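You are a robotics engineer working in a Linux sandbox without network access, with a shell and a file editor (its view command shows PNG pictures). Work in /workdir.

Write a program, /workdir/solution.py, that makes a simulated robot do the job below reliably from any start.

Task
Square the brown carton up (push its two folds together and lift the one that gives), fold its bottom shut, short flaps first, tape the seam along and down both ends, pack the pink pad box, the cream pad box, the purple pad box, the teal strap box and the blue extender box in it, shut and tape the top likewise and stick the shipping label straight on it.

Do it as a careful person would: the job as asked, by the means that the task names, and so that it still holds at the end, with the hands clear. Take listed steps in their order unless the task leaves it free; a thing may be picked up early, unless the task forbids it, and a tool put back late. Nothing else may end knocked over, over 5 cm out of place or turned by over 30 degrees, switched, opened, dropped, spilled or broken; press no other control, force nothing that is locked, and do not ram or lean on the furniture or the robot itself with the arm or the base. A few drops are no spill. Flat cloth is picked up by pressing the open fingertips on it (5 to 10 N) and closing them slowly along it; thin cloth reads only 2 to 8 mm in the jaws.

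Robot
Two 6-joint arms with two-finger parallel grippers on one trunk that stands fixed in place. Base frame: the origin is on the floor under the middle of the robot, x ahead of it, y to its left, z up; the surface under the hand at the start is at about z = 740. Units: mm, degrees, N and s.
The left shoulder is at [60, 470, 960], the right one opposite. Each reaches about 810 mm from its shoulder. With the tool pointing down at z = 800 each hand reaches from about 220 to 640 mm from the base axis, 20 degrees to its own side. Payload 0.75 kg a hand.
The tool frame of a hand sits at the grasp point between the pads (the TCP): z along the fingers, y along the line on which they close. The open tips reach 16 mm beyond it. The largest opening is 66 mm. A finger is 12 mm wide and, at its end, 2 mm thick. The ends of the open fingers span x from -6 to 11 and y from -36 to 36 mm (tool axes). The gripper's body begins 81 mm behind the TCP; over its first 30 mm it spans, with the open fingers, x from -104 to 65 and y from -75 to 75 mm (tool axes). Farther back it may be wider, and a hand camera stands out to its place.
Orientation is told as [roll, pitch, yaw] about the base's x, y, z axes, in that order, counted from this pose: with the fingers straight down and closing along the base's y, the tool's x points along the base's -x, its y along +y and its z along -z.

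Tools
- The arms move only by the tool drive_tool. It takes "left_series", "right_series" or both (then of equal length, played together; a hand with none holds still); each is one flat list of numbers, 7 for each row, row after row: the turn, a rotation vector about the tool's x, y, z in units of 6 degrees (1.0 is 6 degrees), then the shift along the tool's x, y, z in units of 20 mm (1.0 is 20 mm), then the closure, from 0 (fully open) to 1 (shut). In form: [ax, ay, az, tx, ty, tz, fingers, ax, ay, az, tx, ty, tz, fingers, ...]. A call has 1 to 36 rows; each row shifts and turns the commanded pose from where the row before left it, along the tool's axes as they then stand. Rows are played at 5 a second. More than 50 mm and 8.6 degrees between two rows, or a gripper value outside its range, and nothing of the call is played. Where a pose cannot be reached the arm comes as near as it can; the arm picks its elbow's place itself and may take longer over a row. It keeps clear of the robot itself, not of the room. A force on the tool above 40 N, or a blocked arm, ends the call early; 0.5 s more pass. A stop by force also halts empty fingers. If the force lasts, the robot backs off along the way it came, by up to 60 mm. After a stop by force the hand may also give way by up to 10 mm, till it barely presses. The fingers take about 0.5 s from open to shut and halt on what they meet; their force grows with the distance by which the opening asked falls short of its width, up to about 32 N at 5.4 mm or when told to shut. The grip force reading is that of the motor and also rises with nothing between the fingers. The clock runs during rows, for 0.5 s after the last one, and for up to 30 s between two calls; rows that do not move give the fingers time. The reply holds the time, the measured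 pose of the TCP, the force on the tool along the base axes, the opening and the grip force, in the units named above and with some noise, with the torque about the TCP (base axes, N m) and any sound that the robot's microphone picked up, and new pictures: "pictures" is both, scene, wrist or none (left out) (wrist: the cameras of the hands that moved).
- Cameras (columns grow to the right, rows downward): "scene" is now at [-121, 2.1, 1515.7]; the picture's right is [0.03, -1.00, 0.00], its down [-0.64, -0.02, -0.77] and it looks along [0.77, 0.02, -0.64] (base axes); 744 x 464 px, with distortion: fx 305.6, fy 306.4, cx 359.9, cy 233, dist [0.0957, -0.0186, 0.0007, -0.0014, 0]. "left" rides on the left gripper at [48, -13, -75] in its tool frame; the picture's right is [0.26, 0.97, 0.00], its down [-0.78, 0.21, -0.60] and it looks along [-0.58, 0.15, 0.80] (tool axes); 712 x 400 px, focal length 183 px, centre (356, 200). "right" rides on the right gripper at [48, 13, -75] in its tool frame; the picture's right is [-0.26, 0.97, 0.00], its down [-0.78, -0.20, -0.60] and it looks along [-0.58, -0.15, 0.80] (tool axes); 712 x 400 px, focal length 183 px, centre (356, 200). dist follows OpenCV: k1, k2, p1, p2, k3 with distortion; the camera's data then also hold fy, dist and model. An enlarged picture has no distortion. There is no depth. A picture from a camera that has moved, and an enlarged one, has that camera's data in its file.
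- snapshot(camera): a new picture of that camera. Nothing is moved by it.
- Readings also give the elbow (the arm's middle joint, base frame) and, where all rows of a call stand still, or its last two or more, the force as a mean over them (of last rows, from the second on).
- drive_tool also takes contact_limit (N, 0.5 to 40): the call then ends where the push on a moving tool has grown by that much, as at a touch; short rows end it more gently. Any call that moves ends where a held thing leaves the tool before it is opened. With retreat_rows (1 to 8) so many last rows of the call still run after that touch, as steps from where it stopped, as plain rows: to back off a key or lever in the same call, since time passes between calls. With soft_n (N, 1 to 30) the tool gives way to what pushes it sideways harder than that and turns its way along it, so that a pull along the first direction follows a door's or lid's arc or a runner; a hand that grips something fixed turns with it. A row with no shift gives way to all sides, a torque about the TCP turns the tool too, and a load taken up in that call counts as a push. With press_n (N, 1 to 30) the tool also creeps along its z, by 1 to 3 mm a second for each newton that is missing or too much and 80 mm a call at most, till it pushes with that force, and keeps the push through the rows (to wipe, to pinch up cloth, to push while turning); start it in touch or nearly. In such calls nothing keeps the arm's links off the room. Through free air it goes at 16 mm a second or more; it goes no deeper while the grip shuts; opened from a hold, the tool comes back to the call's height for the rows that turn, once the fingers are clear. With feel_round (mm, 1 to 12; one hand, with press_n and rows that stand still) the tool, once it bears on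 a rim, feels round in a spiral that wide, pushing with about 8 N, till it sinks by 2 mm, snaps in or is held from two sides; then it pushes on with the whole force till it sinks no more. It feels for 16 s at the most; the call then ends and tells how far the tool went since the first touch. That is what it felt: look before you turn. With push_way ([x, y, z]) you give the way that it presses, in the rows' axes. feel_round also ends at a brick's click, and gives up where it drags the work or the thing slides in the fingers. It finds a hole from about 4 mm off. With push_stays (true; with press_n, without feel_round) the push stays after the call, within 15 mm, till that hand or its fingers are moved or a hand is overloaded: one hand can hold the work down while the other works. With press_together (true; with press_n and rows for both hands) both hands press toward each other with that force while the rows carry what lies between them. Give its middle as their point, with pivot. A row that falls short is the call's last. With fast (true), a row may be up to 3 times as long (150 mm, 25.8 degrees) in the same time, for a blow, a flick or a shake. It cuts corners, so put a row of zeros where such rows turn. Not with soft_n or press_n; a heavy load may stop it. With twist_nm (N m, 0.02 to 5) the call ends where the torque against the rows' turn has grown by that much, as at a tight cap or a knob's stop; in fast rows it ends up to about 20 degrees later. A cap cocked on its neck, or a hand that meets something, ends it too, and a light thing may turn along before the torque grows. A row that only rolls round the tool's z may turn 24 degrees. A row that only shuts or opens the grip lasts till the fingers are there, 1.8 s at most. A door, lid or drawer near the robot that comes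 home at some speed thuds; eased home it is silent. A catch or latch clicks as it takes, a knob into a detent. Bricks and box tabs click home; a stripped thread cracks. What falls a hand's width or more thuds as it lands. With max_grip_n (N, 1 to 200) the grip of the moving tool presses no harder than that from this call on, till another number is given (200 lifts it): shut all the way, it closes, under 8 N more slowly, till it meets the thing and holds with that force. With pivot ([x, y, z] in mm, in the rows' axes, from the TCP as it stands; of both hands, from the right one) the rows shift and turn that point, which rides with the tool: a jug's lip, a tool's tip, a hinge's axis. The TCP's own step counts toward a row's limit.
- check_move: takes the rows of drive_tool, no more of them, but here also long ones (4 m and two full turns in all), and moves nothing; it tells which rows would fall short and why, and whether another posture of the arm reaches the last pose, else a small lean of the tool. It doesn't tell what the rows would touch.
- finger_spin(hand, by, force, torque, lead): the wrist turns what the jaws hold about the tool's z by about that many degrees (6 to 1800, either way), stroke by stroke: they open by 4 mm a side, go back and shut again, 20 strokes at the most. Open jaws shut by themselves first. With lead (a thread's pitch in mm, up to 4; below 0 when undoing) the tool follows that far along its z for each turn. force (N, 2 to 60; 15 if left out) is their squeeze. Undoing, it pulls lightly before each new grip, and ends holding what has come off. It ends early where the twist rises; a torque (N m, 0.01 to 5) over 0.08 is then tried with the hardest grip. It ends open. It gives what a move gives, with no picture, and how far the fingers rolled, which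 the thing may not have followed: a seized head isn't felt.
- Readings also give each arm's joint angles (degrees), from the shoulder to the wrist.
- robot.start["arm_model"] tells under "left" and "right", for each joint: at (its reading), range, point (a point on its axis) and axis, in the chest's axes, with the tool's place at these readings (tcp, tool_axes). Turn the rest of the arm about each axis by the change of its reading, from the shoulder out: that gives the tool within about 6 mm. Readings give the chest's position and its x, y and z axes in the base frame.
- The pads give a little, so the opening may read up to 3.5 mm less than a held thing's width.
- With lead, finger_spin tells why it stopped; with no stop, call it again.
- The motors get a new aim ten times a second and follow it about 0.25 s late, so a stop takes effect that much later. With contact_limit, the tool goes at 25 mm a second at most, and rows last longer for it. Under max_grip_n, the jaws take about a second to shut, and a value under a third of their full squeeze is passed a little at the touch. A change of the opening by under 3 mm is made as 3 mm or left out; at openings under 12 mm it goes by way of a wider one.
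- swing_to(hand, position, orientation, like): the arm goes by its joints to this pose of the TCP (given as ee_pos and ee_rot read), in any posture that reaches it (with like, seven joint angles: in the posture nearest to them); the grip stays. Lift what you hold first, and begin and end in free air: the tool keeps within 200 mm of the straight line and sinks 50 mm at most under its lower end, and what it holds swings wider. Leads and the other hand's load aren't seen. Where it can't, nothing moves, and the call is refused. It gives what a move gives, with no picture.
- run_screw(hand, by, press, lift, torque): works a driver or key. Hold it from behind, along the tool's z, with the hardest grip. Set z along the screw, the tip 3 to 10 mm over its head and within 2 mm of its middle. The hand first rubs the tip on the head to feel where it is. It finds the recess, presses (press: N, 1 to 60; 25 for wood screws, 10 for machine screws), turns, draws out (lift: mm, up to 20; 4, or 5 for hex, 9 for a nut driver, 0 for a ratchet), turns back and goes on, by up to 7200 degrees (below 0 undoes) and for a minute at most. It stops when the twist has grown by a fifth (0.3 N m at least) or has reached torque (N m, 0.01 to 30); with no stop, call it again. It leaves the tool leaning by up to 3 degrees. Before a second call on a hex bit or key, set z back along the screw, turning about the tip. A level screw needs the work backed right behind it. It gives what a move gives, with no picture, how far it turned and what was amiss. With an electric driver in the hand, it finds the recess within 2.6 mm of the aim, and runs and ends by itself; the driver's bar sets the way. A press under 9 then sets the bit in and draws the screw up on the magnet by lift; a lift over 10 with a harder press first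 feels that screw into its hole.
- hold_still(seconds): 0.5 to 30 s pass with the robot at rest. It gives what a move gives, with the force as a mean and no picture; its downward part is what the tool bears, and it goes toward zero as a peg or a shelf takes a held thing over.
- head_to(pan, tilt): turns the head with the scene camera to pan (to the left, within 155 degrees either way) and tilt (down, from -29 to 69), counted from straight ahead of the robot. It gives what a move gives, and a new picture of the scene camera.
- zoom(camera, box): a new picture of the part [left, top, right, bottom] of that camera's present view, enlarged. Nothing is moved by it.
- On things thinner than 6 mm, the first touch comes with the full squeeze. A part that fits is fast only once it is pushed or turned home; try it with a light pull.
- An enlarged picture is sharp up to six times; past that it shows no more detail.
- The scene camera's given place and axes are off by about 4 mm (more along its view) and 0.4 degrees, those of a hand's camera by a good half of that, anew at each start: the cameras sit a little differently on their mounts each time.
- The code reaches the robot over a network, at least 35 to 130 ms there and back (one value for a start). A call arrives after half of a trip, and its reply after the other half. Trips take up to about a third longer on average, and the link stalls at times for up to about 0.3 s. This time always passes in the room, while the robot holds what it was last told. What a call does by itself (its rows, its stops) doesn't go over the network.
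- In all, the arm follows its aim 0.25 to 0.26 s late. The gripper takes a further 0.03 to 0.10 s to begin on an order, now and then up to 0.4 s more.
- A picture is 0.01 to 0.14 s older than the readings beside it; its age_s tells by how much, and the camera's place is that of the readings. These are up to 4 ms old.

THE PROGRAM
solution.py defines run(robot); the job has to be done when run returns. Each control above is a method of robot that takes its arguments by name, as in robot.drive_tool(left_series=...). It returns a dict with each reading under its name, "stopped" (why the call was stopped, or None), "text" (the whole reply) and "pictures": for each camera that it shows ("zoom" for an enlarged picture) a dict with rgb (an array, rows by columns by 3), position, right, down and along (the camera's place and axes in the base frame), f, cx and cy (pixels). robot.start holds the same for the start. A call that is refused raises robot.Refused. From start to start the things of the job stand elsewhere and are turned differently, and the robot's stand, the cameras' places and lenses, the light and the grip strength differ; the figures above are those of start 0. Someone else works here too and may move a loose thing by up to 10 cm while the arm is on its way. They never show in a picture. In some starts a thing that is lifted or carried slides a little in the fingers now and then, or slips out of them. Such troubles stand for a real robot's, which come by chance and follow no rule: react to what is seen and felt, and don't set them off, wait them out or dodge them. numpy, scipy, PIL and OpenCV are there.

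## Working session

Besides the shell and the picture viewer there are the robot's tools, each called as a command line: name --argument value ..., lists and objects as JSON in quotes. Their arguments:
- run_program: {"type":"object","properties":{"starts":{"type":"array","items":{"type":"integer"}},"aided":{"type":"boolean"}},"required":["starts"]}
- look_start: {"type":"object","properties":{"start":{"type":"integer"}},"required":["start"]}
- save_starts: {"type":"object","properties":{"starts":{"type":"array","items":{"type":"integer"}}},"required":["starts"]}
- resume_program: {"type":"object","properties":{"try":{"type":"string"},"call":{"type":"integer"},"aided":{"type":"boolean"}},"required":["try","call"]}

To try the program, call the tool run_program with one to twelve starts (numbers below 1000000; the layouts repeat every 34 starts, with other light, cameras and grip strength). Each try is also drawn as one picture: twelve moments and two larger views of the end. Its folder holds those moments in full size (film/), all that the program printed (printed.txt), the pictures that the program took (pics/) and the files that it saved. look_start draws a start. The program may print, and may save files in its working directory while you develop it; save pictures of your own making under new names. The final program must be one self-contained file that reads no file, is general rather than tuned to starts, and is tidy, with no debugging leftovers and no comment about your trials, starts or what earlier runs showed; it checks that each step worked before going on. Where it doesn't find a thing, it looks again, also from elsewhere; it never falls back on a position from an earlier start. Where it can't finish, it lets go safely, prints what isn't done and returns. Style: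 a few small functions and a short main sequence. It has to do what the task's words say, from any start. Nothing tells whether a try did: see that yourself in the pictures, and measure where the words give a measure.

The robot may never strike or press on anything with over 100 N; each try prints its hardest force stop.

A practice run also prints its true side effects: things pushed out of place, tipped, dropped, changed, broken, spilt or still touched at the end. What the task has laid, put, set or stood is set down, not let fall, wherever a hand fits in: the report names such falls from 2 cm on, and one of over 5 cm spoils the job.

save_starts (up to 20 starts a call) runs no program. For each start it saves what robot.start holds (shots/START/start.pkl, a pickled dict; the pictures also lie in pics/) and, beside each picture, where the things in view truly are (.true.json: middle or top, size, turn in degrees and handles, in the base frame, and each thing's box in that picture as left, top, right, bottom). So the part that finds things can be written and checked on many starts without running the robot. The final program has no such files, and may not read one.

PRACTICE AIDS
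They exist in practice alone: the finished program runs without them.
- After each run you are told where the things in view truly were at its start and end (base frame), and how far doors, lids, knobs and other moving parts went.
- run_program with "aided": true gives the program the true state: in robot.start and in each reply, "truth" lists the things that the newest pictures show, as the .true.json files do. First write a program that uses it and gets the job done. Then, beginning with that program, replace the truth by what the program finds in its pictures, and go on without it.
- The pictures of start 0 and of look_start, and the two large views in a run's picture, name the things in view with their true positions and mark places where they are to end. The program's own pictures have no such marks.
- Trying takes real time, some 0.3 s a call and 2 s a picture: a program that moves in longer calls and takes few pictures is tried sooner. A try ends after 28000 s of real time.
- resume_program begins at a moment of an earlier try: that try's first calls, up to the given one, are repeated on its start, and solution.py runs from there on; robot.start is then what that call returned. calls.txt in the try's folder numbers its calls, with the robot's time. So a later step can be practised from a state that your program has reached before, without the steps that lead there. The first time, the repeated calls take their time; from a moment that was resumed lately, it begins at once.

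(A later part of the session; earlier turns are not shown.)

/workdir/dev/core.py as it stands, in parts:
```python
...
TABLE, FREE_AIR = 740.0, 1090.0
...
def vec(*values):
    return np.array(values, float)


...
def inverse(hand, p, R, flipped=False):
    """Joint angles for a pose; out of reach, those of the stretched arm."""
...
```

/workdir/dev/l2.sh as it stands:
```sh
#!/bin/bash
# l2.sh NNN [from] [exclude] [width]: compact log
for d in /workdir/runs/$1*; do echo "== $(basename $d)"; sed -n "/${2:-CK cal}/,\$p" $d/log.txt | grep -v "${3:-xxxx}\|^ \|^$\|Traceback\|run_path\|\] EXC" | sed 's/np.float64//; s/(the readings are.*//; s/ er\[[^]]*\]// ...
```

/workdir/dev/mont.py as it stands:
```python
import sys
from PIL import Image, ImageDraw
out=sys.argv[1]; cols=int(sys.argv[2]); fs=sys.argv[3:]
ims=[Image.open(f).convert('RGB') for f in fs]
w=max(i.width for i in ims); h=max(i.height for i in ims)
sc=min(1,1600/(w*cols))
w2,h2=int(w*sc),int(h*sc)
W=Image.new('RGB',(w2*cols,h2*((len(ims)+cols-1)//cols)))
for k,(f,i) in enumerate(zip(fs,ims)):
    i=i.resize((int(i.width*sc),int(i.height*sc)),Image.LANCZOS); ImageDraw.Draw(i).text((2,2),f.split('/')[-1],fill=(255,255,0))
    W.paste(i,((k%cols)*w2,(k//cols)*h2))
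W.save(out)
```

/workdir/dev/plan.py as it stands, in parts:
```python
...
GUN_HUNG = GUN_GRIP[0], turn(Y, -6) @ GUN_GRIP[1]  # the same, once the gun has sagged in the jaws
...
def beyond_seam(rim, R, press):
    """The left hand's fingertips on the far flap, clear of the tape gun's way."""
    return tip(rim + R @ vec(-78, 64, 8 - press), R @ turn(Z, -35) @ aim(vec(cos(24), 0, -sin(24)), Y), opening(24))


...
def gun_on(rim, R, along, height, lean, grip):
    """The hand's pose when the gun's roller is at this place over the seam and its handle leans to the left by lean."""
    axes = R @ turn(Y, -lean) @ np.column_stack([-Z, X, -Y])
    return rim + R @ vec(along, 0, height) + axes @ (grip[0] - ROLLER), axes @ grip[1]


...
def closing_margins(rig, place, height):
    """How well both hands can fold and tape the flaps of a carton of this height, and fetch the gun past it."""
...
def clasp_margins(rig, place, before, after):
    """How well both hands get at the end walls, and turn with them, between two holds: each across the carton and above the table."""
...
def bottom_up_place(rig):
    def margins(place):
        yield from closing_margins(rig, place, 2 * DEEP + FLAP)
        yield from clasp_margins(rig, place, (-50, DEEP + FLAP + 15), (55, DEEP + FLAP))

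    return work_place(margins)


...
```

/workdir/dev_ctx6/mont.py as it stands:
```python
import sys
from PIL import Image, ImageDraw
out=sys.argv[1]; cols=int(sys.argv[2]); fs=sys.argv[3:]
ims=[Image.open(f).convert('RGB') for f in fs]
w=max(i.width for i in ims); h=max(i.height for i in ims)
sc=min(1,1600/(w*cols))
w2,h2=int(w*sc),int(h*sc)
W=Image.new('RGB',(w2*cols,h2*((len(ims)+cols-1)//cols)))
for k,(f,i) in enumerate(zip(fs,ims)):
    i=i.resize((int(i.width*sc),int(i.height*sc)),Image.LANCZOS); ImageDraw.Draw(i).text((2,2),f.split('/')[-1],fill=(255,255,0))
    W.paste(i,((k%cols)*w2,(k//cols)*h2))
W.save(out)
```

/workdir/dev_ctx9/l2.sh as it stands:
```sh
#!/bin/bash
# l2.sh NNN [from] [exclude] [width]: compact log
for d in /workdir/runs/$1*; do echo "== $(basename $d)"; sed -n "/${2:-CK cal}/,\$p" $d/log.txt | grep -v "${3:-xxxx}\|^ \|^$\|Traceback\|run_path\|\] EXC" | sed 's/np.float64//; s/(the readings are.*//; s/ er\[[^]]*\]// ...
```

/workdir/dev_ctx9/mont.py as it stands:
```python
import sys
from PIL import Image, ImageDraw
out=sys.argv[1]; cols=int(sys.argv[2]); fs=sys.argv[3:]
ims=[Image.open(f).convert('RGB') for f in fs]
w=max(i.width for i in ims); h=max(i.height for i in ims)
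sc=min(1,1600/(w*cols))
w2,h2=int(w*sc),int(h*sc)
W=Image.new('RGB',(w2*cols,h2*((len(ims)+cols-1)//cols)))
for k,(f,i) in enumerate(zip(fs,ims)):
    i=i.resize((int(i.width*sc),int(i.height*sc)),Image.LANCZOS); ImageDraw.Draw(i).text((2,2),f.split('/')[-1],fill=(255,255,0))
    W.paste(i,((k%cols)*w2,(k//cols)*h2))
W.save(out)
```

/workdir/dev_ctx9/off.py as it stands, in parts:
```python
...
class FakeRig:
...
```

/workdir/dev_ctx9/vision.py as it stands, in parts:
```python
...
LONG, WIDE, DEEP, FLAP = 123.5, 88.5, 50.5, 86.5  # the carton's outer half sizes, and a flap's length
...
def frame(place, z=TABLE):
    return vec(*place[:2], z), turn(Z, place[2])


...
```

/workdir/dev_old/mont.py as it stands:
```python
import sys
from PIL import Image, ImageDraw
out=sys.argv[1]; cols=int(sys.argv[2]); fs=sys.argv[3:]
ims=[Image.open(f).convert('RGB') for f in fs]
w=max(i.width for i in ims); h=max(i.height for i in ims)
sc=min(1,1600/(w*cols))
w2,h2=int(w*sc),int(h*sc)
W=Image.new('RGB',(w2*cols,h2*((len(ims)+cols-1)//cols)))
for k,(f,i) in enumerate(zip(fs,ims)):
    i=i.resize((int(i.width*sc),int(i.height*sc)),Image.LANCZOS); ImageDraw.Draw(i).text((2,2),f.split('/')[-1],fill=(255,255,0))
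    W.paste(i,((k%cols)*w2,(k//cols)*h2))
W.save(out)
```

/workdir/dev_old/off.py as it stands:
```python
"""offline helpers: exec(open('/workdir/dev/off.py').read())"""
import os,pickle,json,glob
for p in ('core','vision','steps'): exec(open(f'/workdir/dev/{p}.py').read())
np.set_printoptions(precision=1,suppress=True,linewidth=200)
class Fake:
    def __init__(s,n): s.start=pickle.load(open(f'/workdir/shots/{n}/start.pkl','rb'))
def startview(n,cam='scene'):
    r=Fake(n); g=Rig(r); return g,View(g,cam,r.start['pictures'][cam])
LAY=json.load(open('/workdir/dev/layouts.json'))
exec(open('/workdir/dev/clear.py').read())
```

```bash
cd /workdir; sed -i 's|for d in /workdir/runs/$1\*; do|for d in $([ -d /workdir/runs/$1 ] \&\& echo /workdir/runs/$1 \|\| ls -d /workdir/runs/$1*); do|' dev/l2.sh; dev/l2.sh 074_start3 "CK survey" "heard:\|best" 230 | head -16; cat > dev/rl.sh <<'EOF'
#!/bin/bash
# rl.sh RUN FROM [grep]: compact tape-roll log
/workdir/dev/l2.sh $1 "$2" "locate\|press\|best\|where\|exc" 120 | awk '/heard:/{gsub(/.*heard: /,""); gsub(/\x27\]/,""); h=h" "$0; next} /roll /{print $0 h; h=""; next} {print}' | sed 's/ true / T/; s/ mine / M/; s/, / /g; s/\. / /g; s/\.\]/]/g; s/ roll / /'
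EOF
chmod +x dev/rl.sh; dev/rl.sh 074_start13 "CK held2" | sed -n '5,9p;14,24p;34,58p' | cut -c1-100;  dev/rl.sh 074_start10 "CK held2" | sed -n '22,36p'
```

```text
== 074_start3
[46] CK survey t=36.8 C(old) [474, -86, 742] -83 tilt 0
[49] opened [491.5 -175. -82.8 0.8] score 0.89 match 0.90 | C [474, -86, 742] -83 tilt 0
[50] locate flat carton scene [488.2 -173.1 -83.1] score 0.91 match 0.96
[54] locate flat carton scene [488.1 -173.1 -83.1] score 0.69 match 0.71
[55] slid C [439, -72, 742] -83 tilt 0 back.wall=178 left.wall=2 L p[349.9 -52.5 770.8] e[4.5 -3.2 7. ] F[11. -16. -3.] w0 R p[467.4 -270. 771. ] e[8.1 -2.8 6.5] F[16. 6. 1.] w0
[56] slid C [434, -70, 742] -83 tilt 0 back.wall=178 left.wall=2 L p[345.6 -49.8 770.6] e[0.2 -0.4 6.9] F[11. -17. -2.] w0 R p[461.3 -267.3 770.8] e[2. -0. 6.3] F[17. 5. 0.] w0
[61] locate flat carton scene [447.9 -156.4 -83.8] score 0.92 match 0.96
[70] locate flat carton scene [447.8 -156.4 -83.8] score 0.88 match 0.90
[71] ! drive_tool ['stopped in row 6 (left hand): the force on the tool passed its limit at 40 N 
[71] FAILED square_up a move was cut short: stopped in row 6 (left hand): the force on the tool passed its limit at 40 N 
[71] where L p[412. 63.4 760.4] e[0. 0. 0.] F[3. -2. -1.] w0 R p[460.4 -379.6 759.7] e[0. 0. 0.] F[-3. -1. -2.] w0
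[83] opened [454.7 -158.6 -84. -0.2] score 0.86 match 0.92 | C [435, -70, 742] -83 tilt 0 back.wall=178
[84] locate flat carton scene [447.8 -156.5 -83.8] score 0.90 match 0.97
[94] locate flat carton scene [447.7 -156.6 -83.8] score 0.87 match 0.91
 0 [(0, 13)] 3 [(1, 8)] 6 [(5, 12)] 9 [(8, 15)] 12 [(11, 18)] 15 [(14, 20)] 18 [(17, 23)] 21 [(20, 23)]
[626] grip [7.8 1.7 0.2 0.3 -0.9 0.2] 0.71
[627] [162 -36 20] w 21.8 T[156 -2 -43] M[158 1 -38] F 3 C [447 -185] -74
[631] [104 -38 20] w 23 T[142 0 -37] M[123 2 -36] F 21 C [447 -185] -74
[632] [104 -20 20] w 23 T[133 2 -22] M[118 3 -20] F 15 C [447 -184] -74
[633] [162 -20 20] w 21.8 T[163 9 -25] M[161 6 -18] F 15 C [447 -184] -74 rip snap
[639] [162 -36 20] w 21.8 T[164 8 -45] M[162 5 -36] F 4 C [446 -179] -74
[640] [86 -38 20] w 23.5 T[139 1 -38] M[114 1 -36] F 23 C [446 -179] -74
[641] [86 -20 20] w 23.5 T[132 3 -24] M[107 1 -21] F 17 C [446 -179] -74
[642] [162 -20 20] w 21.8 T[164 10 -33] M[160 5 -21] F 15 C [446 -179] -74
[646] grip [-7.5 0.2 -0 -0.5 -1.3 -0.8] 0.70
[647] [162 -36 20] w 21.8 T[157 2 -44] M[159 2 -39] F 4 C [446 -179] -74
[651] [104 -38 20] w 22.6 T[133 -3 -38] M[124 -0 -35] F 20 C [446 -179] -74
[652] [104 -20 20] w 22.6 T[129 0 -23] M[119 2 -20] F 17 C [446 -179] -73
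[653] [162 -20 20] w 21.8 T[160 7 -25] M[161 6 -19] F 15 C [446 -179] -73 rip snap
[654] [162 -36 20] w 21.8 T[161 4 -39] M[162 4 -33] F 5 C [446 -179] -73
[658] [94 -38 20] w 23.3 T[137 1 -36] M[118 1 -35] F 22 C [446 -179] -73
[674] [104 -20 20] w 22.6 T[128 2 -23] M[117 2 -20] F 16 C [446 -178] -73 rip
[675] [104 -7 20] w 22.6 T[129 1 -10] M[117 2 -8] F 16 C [446 -178] -73
[676] [128 6 20] w 21.8 T[127 8 1] M[128 6 7] F 14 C [446 -178] -73
[677] [120 22 22] w 21.8 T[118 4 16] M[118 2 22] F 16 C [446 -178] -73
[678] [105 18 25] w 21.8 T[103 4 13] M[103 4 18] F 15 C [446 -178] -73
[679] [103 9 25] w 21.8 T[104 7 12] M[102 8 17] F 10 C [446 -178] -73 rip
[680] [101 3 25] w 21.8 T[104 8 11] M[102 9 16] F 12 C [446 -178] -73
[681] [98 -2 25] w 21.8 T[103 6 11] M[103 8 16] F 11 C [446 -178] -73
[682] [75 -2 25] w 22.1 T[95 4 12] M[87 3 14] F 12 C [446 -178] -73 rip
[683] [50 -2 25] w 22.1 T[69 2 12] M[61 3 13] F 12 C [446 -178] -73 rip
[690] [20 -2 25] w 22.3 T[41 0 12] M[30 2 13] F 13 C [446 -178] -73 rip
[691] [-7 -2 26] w 22.3 T[11 1 11] M[2 1 13] F 14 C [446 -178] -73 rip rip
[692] [-34 -2 31] w 22.3 T[-17 2 11] M[-27 2 12] F 16 C [446 -178] -73 rip
[693] [-61 -2 36] w 22.3 T[-44 1 11] M[-55 2 10] F 17 C [446 -178] -73 rip
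[694] [-88 -2 41] w 22.3 T[-72 -1 12] M[-82 0 9] F 20 C [446 -178] -73 rip rip
[695] [-115 -2 46] w 22.3 T[-100 -1 12] M[-111 0 8] F 25 C [446 -178] -73 rip
[696] [-136 -2 46] w 22.3 T[-119 1 12] M[-130 2 8] F 28 C [446 -178] -73 rip
[697] [-154 -4 46] w 21.8 T[-152 -4 -8] M[-155 1 -4] F 34 C [446 -178] -73
[698] [-110 -4 46] w 21.8 T[-129 -7 -17] M[-130 -2 -11] F 34 C [451 -187] -71 rip
[699] [-110 -18 46] w 21.8 T[-129 -3 -26] M[-131 1 -22] F 13 C [451 -187] -71 rip
[700] [-110 -32 46] w 21.8 T[-130 -2 -32] M[-127 8 -24] F 20 C [451 -187] -71 snap
[701] [-164 -30 36] w 21.6 T[-166 -8 -34] M[-163 2 -28] F 25 C [451 -187] -71
[702] [-164 70 30] w 21.6 T[-168 -9 59] M[-164 3 65] F 13 C [451 -187] -71
[703] [168 110 20] w 21.6 T[163 -3 106] M[168 5 111] F 14 C [451 -187] -71
[703] sounds 20 1 12 0 2 1
[664] [-88 -2 41] w 22 T[-74 -2 12] M[-81 1 12] F 17 C [466 -176] -74 rip
[665] [-115 -2 46] w 22 T[-104 -2 11] M[-110 1 12] F 22 C [466 -176] -74 rip rip
[666] [-136 -2 46] w 22 T[-126 -3 10] M[-131 1 11] F 22 C [466 -176] -74
[667] [-154 -4 46] w 22 T[-154 -4 -8] M[-155 -1 -4] F 29 C [467 -180] -74
[668] [-110 -4 46] w 22 T[-111 -4 -15] M[-112 1 -10] F 28 C [473 -206] -75
[669] [-110 -18 46] w 22 T[-112 -1 -25] M[-111 3 -19] F 1 C [473 -207] -75
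[670] [-110 -32 46] w 22 T[-111 -2 -39] M[-111 3 -34] F 3 C [473 -207] -75
[671] [-124 -38 36] w 22 T[-118 -2 -46] M[-120 2 -42] F 19 C [473 -207] -75
[672] [-124 -38 26] w 22 T[-120 -0 -47] M[-120 3 -42] F 21 C [473 -207] -75
[673] [-164 -30 36] w 22 T[-164 -1 -36] M[-164 2 -31] F 24 C [473 -207] -75
[674] [-164 70 30] w 22 T[-162 1 60] M[-164 5 65] F 12 C [473 -207] -75
[675] [168 110 20] w 22 T[170 -3 105] M[170 3 110] F 13 C [473 -207] -75 snap
[675] sounds 20 1 12 0 0 0
[678] grip [-1.1 0.3 0 -0.1 -0.2 0.5] 0.69
[679] [162 -36 20] w 22 T[164 -7 -43] M[162 1 -39] F 3 C [473 -207] -75
```

```bash
cd /workdir; ls runs/074_start10/pics/*.png | sed 's/.*\///' | tail -32 | tr '\n' ' '; echo; ls runs/074_start13/pics/*.png | sed 's/.*\///' | tail -24 | tr '\n' ' '; echo;  ls runs/074_start16/pics/*.png | sed 's/.*\///' | tail -20 | tr '\n' ' '; python3 dev/kpl.py 2>&1 | head -3; cat dev/kpl.py
```

```text
540_left.png 558_zoom.png 563_right.png 570_zoom.png 583_zoom.png 586_left.png 606_zoom.png 610_right.png 617_zoom.png 630_zoom.png 631_zoom.png 640_zoom.png 660_zoom.png 675_zoom.png 676_zoom.png 679_zoom.png 689_zoom.png 694_zoom.png 735_zoom.png 755_zoom.png 772_scene.png 797_zoom.png 800_zoom.png 803_left.png 811_zoom.png 828_scene.png 840_zoom.png 843_zoom.png 846_left.png 855_zoom.png 872_scene.png 885_scene.png 
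622_zoom.png 623_zoom.png 632_zoom.png 653_zoom.png 667_zoom.png 668_zoom.png 671_zoom.png 678_zoom.png 683_zoom.png 704_zoom.png 727_zoom.png 764_zoom.png 776_zoom.png 789_zoom.png 790_zoom.png 791_zoom.png 792_zoom.png 796_zoom.png 810_zoom.png 821_zoom.png 822_zoom.png 834_zoom.png 835_zoom.png 836_zoom.png 
114_zoom.png 115_zoom.png 131_zoom.png 143_zoom.png 158_zoom.png 161_zoom.png 166_left.png 172_right.png 175_scene.png 182_zoom.png 186_zoom.png 189_left.png 195_right.png 198_scene.png 205_zoom.png 209_zoom.png 212_left.png 217_right.png 221_scene.png 228_scene.png Traceback (most recent call last):
  File "/workdir/dev/kpl.py", line 4, in <module>
    L=open(f'/workdir/runs/{sys.argv[1]}/kp.txt').read().split('\n')[:-1]
import sys,numpy as np
exec(open('/workdir/dev/core.py').read())
np.set_printoptions(precision=1,suppress=True,linewidth=200)
L=open(f'/workdir/runs/{sys.argv[1]}/kp.txt').read().split('\n')[:-1]
for i,l in enumerate(L):
    w=l.split(); v=np.array(w[2:],float); p,R=forward(w[0],v[6:12])
    if eval(sys.argv[2]): print(i,w[0][0],p,'q',v[6:12].round(),'dq',v[:6]-v[6:12],'F',v[12:15].round(),round(norm(v[12:15])))
```

```bash
cd /workdir; python3 dev/mont.py view/a.png 2 runs/074_start10/pics/772_scene.png runs/074_start10/pics/797_zoom.png runs/074_start13/pics/776_zoom.png runs/074_start13/pics/836_zoom.png runs/074_start16/pics/143_zoom.png runs/074_start16/pics/158_zoom.png
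```

```text
(no output)
```

View /workdir/view/a.png

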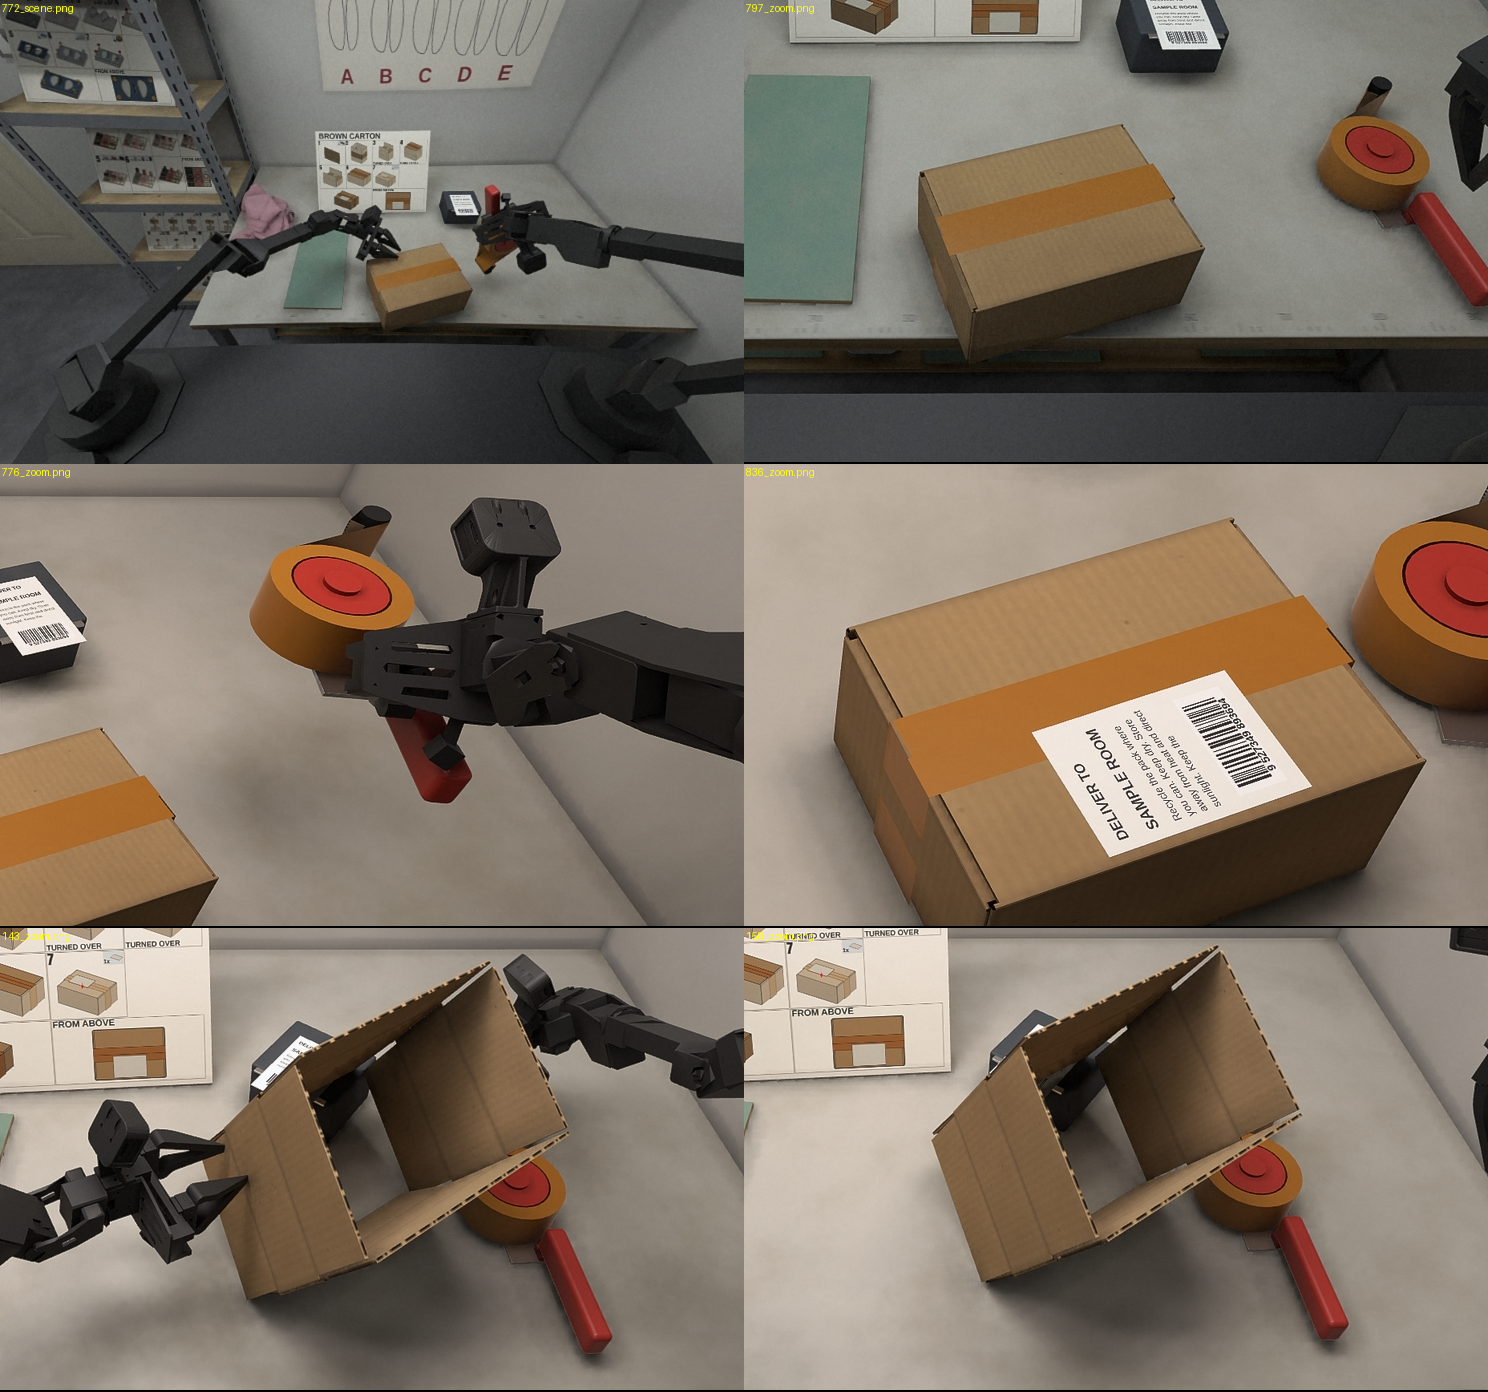

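```bash
cd /workdir; ls runs/067_start21/pics/*.png | sed 's/.*\///' | tail -16 | tr '\n' ' '; echo; ls runs/067_start32/pics/*.png | sed 's/.*\///' | tail -16 | tr '\n' ' '; echo; dev/rl.sh 067_start32 "CK gun" | sed -n '2,36p' | cut -c1-90; grep -n "CK" runs/067_start32/log.txt | cut -c1-40
```

```text
173_zoom.png 195_zoom.png 211_zoom.png 212_zoom.png 215_zoom.png 226_zoom.png 240_zoom.png 290_zoom.png 305_zoom.png 306_zoom.png 307_zoom.png 320_zoom.png 341_zoom.png 342_zoom.png 356_zoom.png 377_zoom.png 
172_zoom.png 196_zoom.png 211_zoom.png 212_zoom.png 216_zoom.png 225_zoom.png 235_zoom.png 283_zoom.png 296_zoom.png 297_zoom.png 298_zoom.png 311_zoom.png 335_zoom.png 336_zoom.png 348_zoom.png 370_zoom.png 
[203] CK gun t=289.4 C(old) [321 -239 876] -72 tilt 90 back.b=90 back.wall=89 front.b=90 f
[204] (161.5 -36 20) pivot 1.3 O-err [3.1 0.8 2.7] w 22 T[160.5 -4.4 -41.5] M[158.6 0.8 -3
[206] (110.5 -38 20) pivot 1.5 O-err [2.4 6.6 2.9] w 23 T[143.1 -2.9 -38.4] M[125.5 2.8 -3
[207] (110.5 -22 20) pivot 0.4 O-err [2.8 6.7 1.9] w 23 T[138.8 -0.1 -27.5] M[120.2 2.5 -2
[208] (110.5 -7 20) pivot 0.1 O-err [2.4 6.7 0.8] w 23 T[138 1.8 -12.5] M[119.7 2.6 -11.6]
[209] (128.5 6 20) pivot -1.7 O-err [5.1 2.6 -0.9] w 22.1 T[138.2 8.7 -3.4] M[130 4.7 1 ] 
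[210] (119.5 22 22) pivot -1.9 O-err [5.1 2.4 -1.9] w 22.1 T[125.9 9.2 16.7] M[118.7 3.8 2
[211] (105 18 25) pivot -1.6 O-err [5.9 1.8 -0.9] w 22.1 T[111.7 8.1 13.3] M[104.6 4.2 18.
[212] (103 9 25) pivot -1 O-err [5.7 1.3 -1.2] w 22.1 T[111.7 10.8 12.7] M[105.2 7.5 17.3]
[213] (101 3 25) pivot -0.8 O-err [5 1.8 -0.6] w 22.1 T[112.9 10.8 12.9] M[105.6 8.5 16.7]
[214] (98 -2 25) pivot -0.5 O-err [5.1 2.3 -0.2] w 22.1 T[113.3 6.7 12.1] M[104.6 5.5 15.8
[215] (75 -2 25) pivot -1 O-err [2.2 7.9 -1.4] w 23.2 T[106 3.3 12.4] M[85.1 -0.1 10.8] F 
[216] (50 -2 25) pivot -0.3 O-err [2.2 8.5 -0.8] w 23.2 T[82.8 3.3 12.6] M[61 1.8 10.6] F 
[223] (20 -2 (25)) pivot -0.2 O-err [1.4 8.2 -0.7] w 23.4 T[52.4 4.5 12.6] M[30.8 3.5 10 ]
[224] (-7 -2 (26.278260869565216)) pivot -0.1 O-err [1.6 8.2 -0.7] w 23.6 T[23.8 3.3 12.2]
[225] (-34 -2 (31.208695652173915)) pivot 0.1 O-err [1.9 8.5 -1 ] w 23.6 T[-3.2 2.3 12.1] 
[226] (-61 -2 (36.13913043478261)) pivot -0.8 O-err [1.6 8.8 -2.3] w 23.6 T[-31.1 4.3 13.1
[227] (-88 -2 (41.0695652173913)) pivot -0.6 O-err [2.2 8.3 -2.3] w 23.6 T[-60.7 4.2 12.3]
[228] (-115 -2 (46)) pivot -0.5 O-err [2.2 7.5 -2.3] w 23.6 T[-91.4 4.6 10.8] M[-110.5 1.3
[229] (-135.5 -2 46) pivot -0.2 O-err [1.9 7.8 -2 ] w 23.6 T[-112.5 4.3 10.8] M[-131.7 1.9
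[230] (-153.5 -4 46) pivot 0.9 O-err [5.6 0.9 -0.5] w 22 T[-146.9 0.2 -9.3] M[-153.5 1.3 -
[231] (-113.5 -4 46) pivot 1.4 O-err [6.1 -1.7 1.4] w 22.3 T[-129.6 -4.3 -23.5] M[-131.8 -
[232] (-113.5 -18 46) pivot 1.3 O-err [6.1 -1.8 1.3] w 22.5 T[-128.8 -2.1 -31.1] M[-131.1 
[233] (-113.5 -32 46) pivot 2 O-err [6.2 -2.1 2.4] w 22.5 T[-128.3 2.3 -32.5] M[-130.4 8 -
[234] (-163.5 -30 36) pivot 1.6 O-err [5.2 -0.9 1 ] w 22.1 T[-162.3 -2.3 -37.6] M[-164.8 1
[235] (-163.5 70 30) pivot 1.4 O-err [6.2 0.7 0.6] w 22.1 T[-159.6 -0 62.8] M[-163.5 3.2 6
[236] (123.5 110 20) pivot 0.7 O-err [8.7 -0.2 0.9] w 22 T[123.6 3.1 96.4] M[122.6 5.2 104
[236] heard 0 11 0 1 1
[247] grip [-5.9 0.1 -2.4 1.4 -1.8 -0.3] 0.77
[249] over pivot -8.1 O-err [3.7 -3.9 -12.9] w 22 ["{'name': 'red tape gun' 'centre': [443
[250] down pivot -7.6 O-err [2.7 -4.3 -12.1] w 22 ["{'name': 'red tape gun' 'centre': [447
[259] CK taped t=387.2 C [327 -245 876] -71 tilt 90 back.b=90 back.wall=89 front.b=90 left
[282] down C [369 -227 918] -73 tilt 179 back.b=90 front.b=90 left.b=90 left.wall=91 right
[295] CK lying t=439.8 C [367 -225 915] -73 tilt 180 front.b=90 left.wall=91 right.b=90 ri
[315] down C [459 -199 794] -72 tilt 90 back.b=90 front.b=90 left.b=90 left.wall=91 right.
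14:[45] CK cal t=35.5 C(old) [432.0, -15
39:[96] CK sq t=124.6 C [449.0, -179.0, 
55:[138] CK up t=180.4 C [332.0, -233.0,
66:[182] CK held t=261.6 C [321.0, -239.
73:[203] CK gun t=289.4 C(old) [321.0, -
116:[259] CK taped t=387.2 C [327.0, -24
127:[295] CK lying t=439.8 C [367.0, -22
137:[328] CK upright t=488.7 C [457.0, -
```

```bash
cd /workdir; python3 dev/mont.py view/a.png 3 runs/067_start32/pics/{297,335,370}_zoom.png runs/067_start21/pics/{306,341,377}_zoom.png
```

```text
(no output)
```

View /workdir/view/a.png

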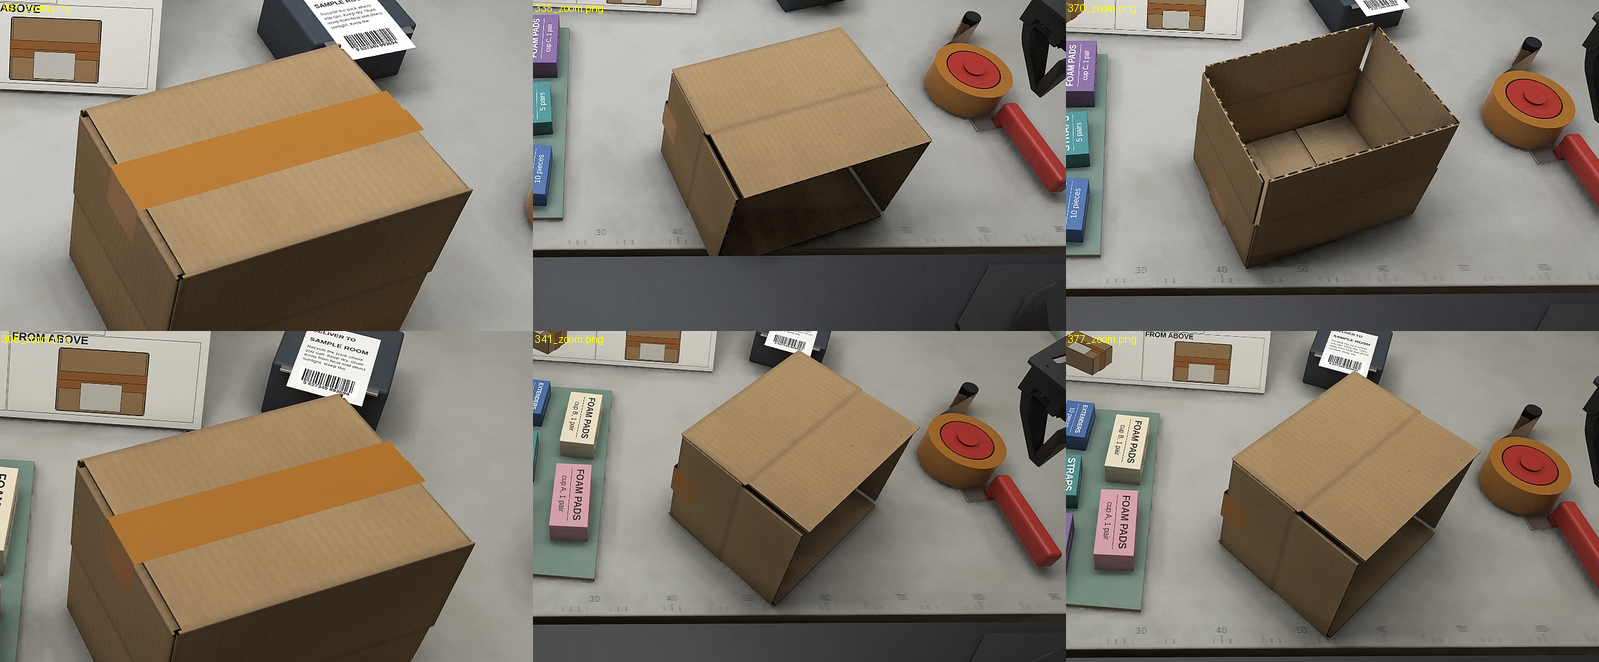

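```bash
cd /workdir; cat > /tmp/a.py <<'EOF'
exec(open('/workdir/dev/off.py').read())
note=lambda *a:None
for n in (21,15,10,33,16,5,0,3):
    g=FakeRig(n); g.gun_home=g.places['tape gun']
    p=bottom_up_place(g)-vec(8,0,3)
    print(n,'edge',g.edge,'gun',g.gun_home.round(),'lab',g.places['label'].round(),p,np.round([*closing_margins(g,p,187.5),*clasp_margins(g,p,(-50,DEEP+FLAP+15),(55,DEEP+FLAP))]).astype(int))
    q=vec(p[0],-160,p[2]); print('      y=-160',np.round([*closing_margins(g,q,187.5),*clasp_margins(g,q,(-50,DEEP+FLAP+15),(55,DEEP+FLAP))]).astype(int))
print('edge,room40,room,gunR,seamL,gun,gunhand,flapL,flapR,claspLroom,claspLease,claspRroom,claspRease')
for place,h in ((vec(385,-222,-75),187.5),(vec(372,-203,-73),104.5),(vec(400,-150,-72),187.5)):
    rim,R=frame(place,TABLE+h)
    for at in ((LONG+38,-36,20),(LONG+38,-36,5),(105,10,10),(0,0,10),(-110,0,10),(-110,0,25),(-135,10,46),(-154,0,46),(-124,-38,46)):
        pose=gun_on(rim,R,*at,GUN_HUNG); print(at,[(inverse('right',*pose,f).round().astype(int).tolist()) for f in (False,True)][1])
    for pr in (0,45,75): print('L',inverse('left',*beyond_seam(rim,R,pr)[:2]).round())
EOF
python3 /tmp/a.py
```

```text
21 edge 230.0 gun [ 476. -532.   19.] lab [ 702. -352.  -24.] [ 380. -220.  -75.] [36 35 30 14  6 74 81  9 13 14 29 25  6]
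      y=-160 [ 36   8   0  -8  20 103 110   9  17  14  35  59  12]
15 edge 235.0 gun [ 491. -580.    7.] lab [ 708. -387.  -24.] [ 380. -220.  -75.] [34 35 40 14  6 98 94  9 13 14 29 57  6]
      y=-160 [ 34  26  19  -8  20 127 124   9  17  14  35  63  12]
10 edge 290.0 gun [ 529. -540.   10.] lab [ 704. -375.    0.] [ 380. -220.  -75.] [ 6 35 40 14  6 84 81  9 13 14 29 52  6]
      y=-160 [  6  35  32  -8  20 113 111   9  17  14  35  70  12]
33 edge 285.0 gun [ 527. -487.   10.] lab [ 704. -325.    0.] [ 380. -220.  -75.] [ 9 35 40 14  6 58 55  9 13 14 29 28  6]
      y=-160 [ 9 27 21 -8 20 87 85  9 17 14 35 57 12]
16 edge 220.0 gun [ 454. -378.    2.] lab [ 607. -150.  -38.] [ 400. -180.  -65.] [44 11 11 19 25 11  7 19  3  5 35 19  1]
      y=-160 [44  8  8  0 27 19 14 19  4  5 36 19  3]
5 edge 235.0 gun [ 505. -476.   26.] lab [ 717. -289.   20.] [ 380. -220.  -75.] [34 35 40 14  6 50 63  9 13 14 29 25  6]
      y=-160 [34 35 40 -8 20 79 92  9 17 14 35 43 12]
0 edge 230.0 gun [ 510. -440.  -11.] lab [ 717. -228.  -25.] [ 380. -220.  -75.] [36 29 29 14  6 29  4  9 13 14 29 24  6]
      y=-160 [36 35 40 -8 20 59 33  9 17 14 35 28 12]
3 edge 285.0 gun [ 547. -491.    8.] lab [ 682. -334.   -5.] [ 380. -220.  -75.] [ 9 35 40 14  6 63 58  9 13 14 29 28  6]
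      y=-160 [ 9 35 40 -8 20 92 87  9 17 14 35 64 12]
edge,room40,room,gunR,seamL,gun,gunhand,flapL,flapR,claspLroom,claspLease,claspRroom,claspRease
(161.5, -36, 20) [32, -22, 125, 135, -38, 34]
(161.5, -36, 5) [12, -24, 125, 178, -29, -4]
(105, 10, 10) [32, -23, 115, 151, -44, 26]
(0, 0, 10) [53, -13, 109, 136, -54, 50]
(-110, 0, 10) [67, 1, 93, 132, -64, 60]
(-110, 0, 25) [73, 14, 79, 126, -78, 54]
(-135, 10, 46) [80, 41, 44, 116, -98, 35]
(-154, 0, 46) [81, 47, 35, 116, -100, 32]
(-124, -38, 46) [80, 38, 58, 117, -92, 45]
L [-44.  68.  21. -64.  69.  79.]
L [-44.  69.  27. -66.  66.  86.]
L [-44.  72.  27. -68.  65.  89.]
(161.5, -36, 20) [36, -15, 136, 111, -29, 63]
(161.5, -36, 5) [16, -18, 137, 167, -11, 9]
(105, 10, 10) [37, -20, 129, 136, -31, 45]
(0, 0, 10) [56, -9, 121, 125, -44, 68]
(-110, 0, 10) [70, 5, 104, 125, -56, 75]
(-110, 0, 25) [76, 18, 89, 123, -71, 66]
(-135, 10, 46) [83, 43, 55, 117, -92, 47]
(-154, 0, 46) [83, 49, 47, 117, -94, 45]
(-124, -38, 46) [82, 44, 64, 117, -88, 55]
L [-44.  61.  52. -75.  59. 103.]
L [-44.  66.  50. -77.  58. 107.]
L [-44.  70.  47. -78.  57. 109.]
(161.5, -36, 20) [41, -11, 115, 131, -41, 41]
(161.5, -36, 5) [25, -15, 117, 163, -29, 16]
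(105, 10, 10) [41, -12, 106, 146, -46, 34]
(0, 0, 10) [57, -2, 97, 136, -55, 51]
(-110, 0, 10) [69, 13, 77, 134, -66, 56]
(-110, 0, 25) [75, 28, 58, 127, -81, 47]
(-135, 10, 46) [81, 59, 12, 114, -102, 21]
(-154, 0, 46) [82, 60, 12, 114, -102, 22]
(-124, -38, 46) [81, 62, 12, 115, -100, 24]
L [-38.  48.  59. -71.  64.  99.]
L [-38.  52.  61. -74.  63. 105.]
L [-38.  55.  61. -75.  62. 108.]
```

```bash
cd /workdir; dev/l2.sh 074_start3 "FAILED" "heard:\|best\|locate" 200 | sed -n '5,14p'; grep -A4 "^\[44[0-9]\].*seen\|^\[45[0-4]\].*seen" runs/074_start13/log.txt | grep -v locate | cut -c1-230 | head -8;  grep -B1 -A1 "^\[35[0-9]\].*seen" runs/074_start10/log.txt | cut -c1-200; grep "^\[30[0-9]\]\|^\[31[0-2]\]" runs/074_start21/log.txt | cut -c1-150; sed -n '300,313p' runs/074_start21/calls.txt | tr '\n' ';'; python3 dev/kpl.py 074_start21 "i>len(L)-8"; ls runs/074_start21/pics/*.png | tail -5; ls runs/074_start3/pics/*.png | tail -6
```

```text
 0 [(0, 13)] 3 [(1, 8)] 6 [(5, 12)] 9 [(8, 15)] 12 [(11, 18)] 15 [(14, 20)] 18 [(17, 23)] 21 [(20, 23)]
[103] squeezed 21 -1.2 C [437, -62, 742] -83 tilt 0 back.wall=178 left.wall=2 L p[415.6 60.3 760.4] e[3.2 -2.5 10.6] F[-14. 18. 20.] w0 R p[466. -360.5 760.5] e[8.1 -18.8 0.1] F[-12. -20. 6.] w0
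[105] opened [518.5 -198.6 -73. 6.7] score 0.69 match 0.39 | C [438, -57, 780] -82 tilt 18 back.wall=178 left.wall=2
[105] FAILED square_up the carton was not found C [438, -57, 780] -82 tilt 18 back.wall=178 left.wall=2
[105] where L p[415.9 60.4 760.4] e[3.6 -2.4 10.5] F[-13. 16. 20.] w0 R p[469.3 -337.1 888.6] e[15.8 -36. 3.2] F[1. -27. -2.] w0
[108] ! drive_tool ['stopped in row 7 (left hand): the force on the tool passed its limit at 40 N 
[108] at exc L p[410.4 81.8 761.8] e[0. 0. 0.] F[1. -2. 2.] w20 R p[463.4 -317.2 891.3] e[9.8 -16.1 5.9] F[-3. -2. -1.] w0
[108] C [426, -38, 781] -80 tilt 19 back.wall=178 left.wall=2
[450]   seen [305.7  13.2  19.5] [303.0, 14.0, 759.0] yaw 20.0 tilt 0
[453]   at box R p[312.1  19.3 795.7] e[ 4.   5.3 18.6] er[ 1.5 -1.1  0.4] F[ -7. -15.  29.] w66.0
[454] FAILED pack the purple box is not in the hand C(old) [453.0, -174.0, 792.0] -71.0 tilt 90 back.b=90 back.wall=89 front.b=90 left.b=90 left.wall=91
[454]   where L p[ 218.7  400.3 1099.5] e[-1.3  0.3 -0.5] er[0.2 0.2 0.2] F[ 4. -3.  2.] w61.4 R p[319.9  18.3 795.2] e[11.8  4.3 18.2] er[ 2.1 -1.2 -0.6] F[-0. -7. 27.] w0.0
[352]   locate pink right [334.4   3.9 -20.5] score 0.95 match 1.00
[352]   seen [334.4   3.9 -20.5] [331.0, 2.0, 759.0] yaw -21.0 tilt 0 OLD [689.0, 360.0, 772.0] yaw None tilt None
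[358]   at box R p[339.5   8.4 797.4] e[ 2.8  5.4 20.4] er[ 1.2 -1.1  0.7] F[-6. -4. 34.] w65.9
[303]   locate carton with its bottom open scene [ 373.9 -160.  -101.3] score 0.65 match 0.24
[305]   locate carton with its bottom open left [ 398.8 -170.1  -57.4] score 0.47 match 0.43
[310]   locate carton with its bottom open right [ 356.  -221.4  -72.9] score 0.29 match 0.62
[312] FAILED close_bottom the carton with its bottom open was not found C [291.0, -198.0, 876.0] -73.0 tilt 90 back.b=90 back.wall=90 front.b=90 left.
[312]   where L p[ 443.9  266.2 1246.9] e[ 223.9 -133.8  146.9] er[ -5.8 -18.   -4. ] F[ -4.   2. -10.] w44.3 R p[ 220.6 -400.1 1100.9] e[ 0.6 -0.1  0
300 480.4 s swing_to;301 482.3 s swing_to;302 483.1 s swing_to;303 483.1 s zoom;304 486.0 s swing_to;305 486.0 s snapshot;306 488.0 s swing_to;307 489.8 s swing_to;308 491.6 s swing_to;309 493.3 s swing_to;310 493.4 s snapshot;311 495.3 s swing_to;312 497.0 s swing_to;313 497.1 s snapshot;281 l [ 280.1    6.2 1205.2] q [-65.  31.  17.   2. 107.   1.] dq [-0.1  0.6 -2.4 -0.2  1.   0.2] F [-3.  6. -3.] 7
282 l [ 377.6  154.5 1236.8] q [-46.  23.  21.   4. 117.   0.] dq [  0.8 -23.4  38.2  -1.  -11.7  -1. ] F [ -1.  -0. -10.] 10
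283 l [ 446.8  257.9 1246. ] q [-31.  22.  22.   5. 117.  -3.] dq [  6.  -56.8  91.5  -3.6 -17.3  -0.3] F [-10.   5. -16.] 19
284 r [ 311.5 -330.3 1217.1] q [ 30.  -4.  63.  -2. 124.  -1.] dq [ 0.2  0.2 -1.   0.   0.4 -0.3] F [-11.  -8. -16.] 21
285 r [ 405.1 -215.5 1240. ] q [ 37.  24.  18.  -1. 123.  -2.] dq [ 0.1  1.1 -2.9  0.1  1.1 -0.2] F [ -9.  -8. -10.] 16
286 r [ 337.9 -315.2 1209.2] q [ 30.  -4.  66.  -2. 114.  -1.] dq [-0.2 -1.7 -0.1 -0.  -0.2  0.2] F [9. 7. 9.] 15
287 r [ 219.  -405.1 1098.9] q [ 24. -34. 113.  -1. 103.   1.] dq [-0.2 -0.9  0.1  0.3 -0.2  0.2] F [7. 4. 7.] 11
runs/074_start21/pics/345_zoom.png
runs/074_start21/pics/347_left.png
runs/074_start21/pics/352_right.png
runs/074_start21/pics/355_scene.png
runs/074_start21/pics/357_scene.png
runs/074_start3/pics/096_zoom.png
runs/074_start3/pics/097_zoom.png
runs/074_start3/pics/109_zoom.png
runs/074_start3/pics/123_zoom.png
runs/074_start3/pics/124_scene.png
runs/074_start3/pics/127_scene.png
```

```bash
cd /workdir; for d in runs/074* runs/067* runs/065* runs/066* runs/064*; do grep -h -A3 "squeezed" $d/log.txt | grep "squeezed\|opened" | sed 's/back.wall=[0-9]*//; s/score.*|//; s/\.0\b//g; s/  */ /g; s/\[ /[/g; s/ C \[[^]]*\]//; s/ w0//g; s/tilt 0 left.wall=2//' | awk -v d=$(basename $d) '/squeezed/{l=$0; next} l{print d, substr(l,index(l,"squeezed")+8), "=>", $NF; l=""}' | sed 's/p\[[-0-9.]* [-0-9.]* /z[/g'; done
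```

```text
074_start10  24 -4.2 -90  L z[758.5] e[8.1 0.3 8.6] er[-0.8 -1. 0.5] F[-5. 8. 12.] R z[759.2] e[7. -19.6 1.9] er[-0.9 -0.5 -1.5] F[-9. -19. 8.] => left.wall=49
074_start13  21 -0.7 -87  L z[759.2] e[9.1 1.1 9.4] er[-1. -1. 0.8] F[-9. 15. 16.] R z[756.9] e[5.2 -19.9 -0.4] er[-0.6 -0.4 -1.1] F[-12. -24. 9.] => left.wall=50
074_start15  18 2.3 -88  L z[759.3] e[4.2 -2.4 9.4] er[-0.8 -0.5 0.2] F[-8. 13. 10.] R z[758.7] e[3.4 -20.1 1.2] er[-0.6 -0.7 -1.4] F[5. -23. 15.] => left.wall=48
074_start16  21 -0 -80  L z[759.4] e[3.7 -3.1 9.6] er[-1.1 -0.6 0.1] F[-12. 16. 22.] R z[758.7] e[9.3 -19.5 1.3] er[-1. -0.3 -1. ] F[-10. -27. 14.] => left.wall=49
074_start21  18 0 -82  L z[759.4] e[1.6 -2.4 9.6] er[-0.8 -0.2 -0.2] F[-8. 16. 14.] R z[760.6] e[6.6 -17.1 3.2] er[-0.7 -1.2 -1.6] F[13. -19. -4.] => left.wall=49
074_start3  21 -1.2 -83  L z[760.4] e[3.2 -2.5 10.6] er[-0.4 -0.6 0.1] F[-14. 18. 20.] R z[760.5] e[8.1 -18.8 0.1] er[-1.1 -0.5 -1.1] F[-12. -20. 6.] => left.wall=2
074_start32  21 -3 -95  L z[756.6] e[6.6 2.3 6.8] er[-0.3 -0.5 0.3] F[-7. 12. 14.] R z[758.7] e[2.8 -18. 1.4] er[-1. -0.3 -1.5] F[-14. -22. 17.] => left.wall=48
074_start33  15 5.4 -84  L z[763.2] e[3.6 -7.6 13.3] er[-1.5 -1.2 -0.4] F[-4. 4. 13.] R z[760.2] e[5.2 -19.8 2.6] er[-0.9 -0.8 -1.7] F[6. -18. 12.] => left.wall=2
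074_start33  18 2.8 -83  L z[761.4] e[7.6 -4.5 11.5] er[-0.9 -1.2 -0.1] F[-4. 6. 14.] R z[760. ] e[3.9 -20.4 -0.5] er[-0.6 -0.2 -1.6] F[12. -18. 2.] => left.wall=49
067_start21  18 1.6 -81  L z[760.1] e[3.5 -4.2 10.2] er[-0.9 -0.5 0.4] F[-7. 13. 16.] R z[760.5] e[7.4 -18.6 3.1] er[-0.7 -1.1 -1.2] F[14. -15. -5.] => left.wall=49
067_start32  27 -8.6 -96  L z[757.2] e[11. 4.8 7.3] er[-0.2 -1. 0.4] F[-4. 12. 14.] R z[760.7] e[6.3 -18.9 3.5] er[-0.5 -0.8 -1.6] F[-12. -22. 13.] => right.wall=50
067_start5  18 1.2 -78  L z[756.5] e[2.4 -2. 6.7] er[-0.6 -0.3 0.2] F[-9. 12. 14.] R z[758.5] e[7.3 -18.1 1. ] er[-0.5 -0.6 -1.6] F[-2. -20. 15.] => left.wall=50
064_start21  21 -1.2 -82  L z[759.3] e[0.8 -2. 9.5] er[-0.5 -0.2 -0.2] F[-10. 19. 17.] R z[760.5] e[6.2 -19. 3.2] er[-0.7 -1.2 -1.1] F[15. -20. -5.] => left.wall=49
064_start32  24 -5.8 -95  L z[756.9] e[10.4 2.6 7.1] er[-0.6 -0.7 0.5] F[-5. 12. 12.] R z[758.5] e[3.7 -18.5 1.3] er[-0.7 -0.3 -1.2] F[-14. -23. 14.] => left.wall=49
064_start5  21 -0.6 -79  L z[756.6] e[2. -0.2 6.7] er[-0.6 0. 0.4] F[-11. 14. 18.] R z[757.9] e[6.8 -19.5 0.6] er[-0.4 -0.6 -1.6] F[0. -22. 18.] => left.wall=49
```

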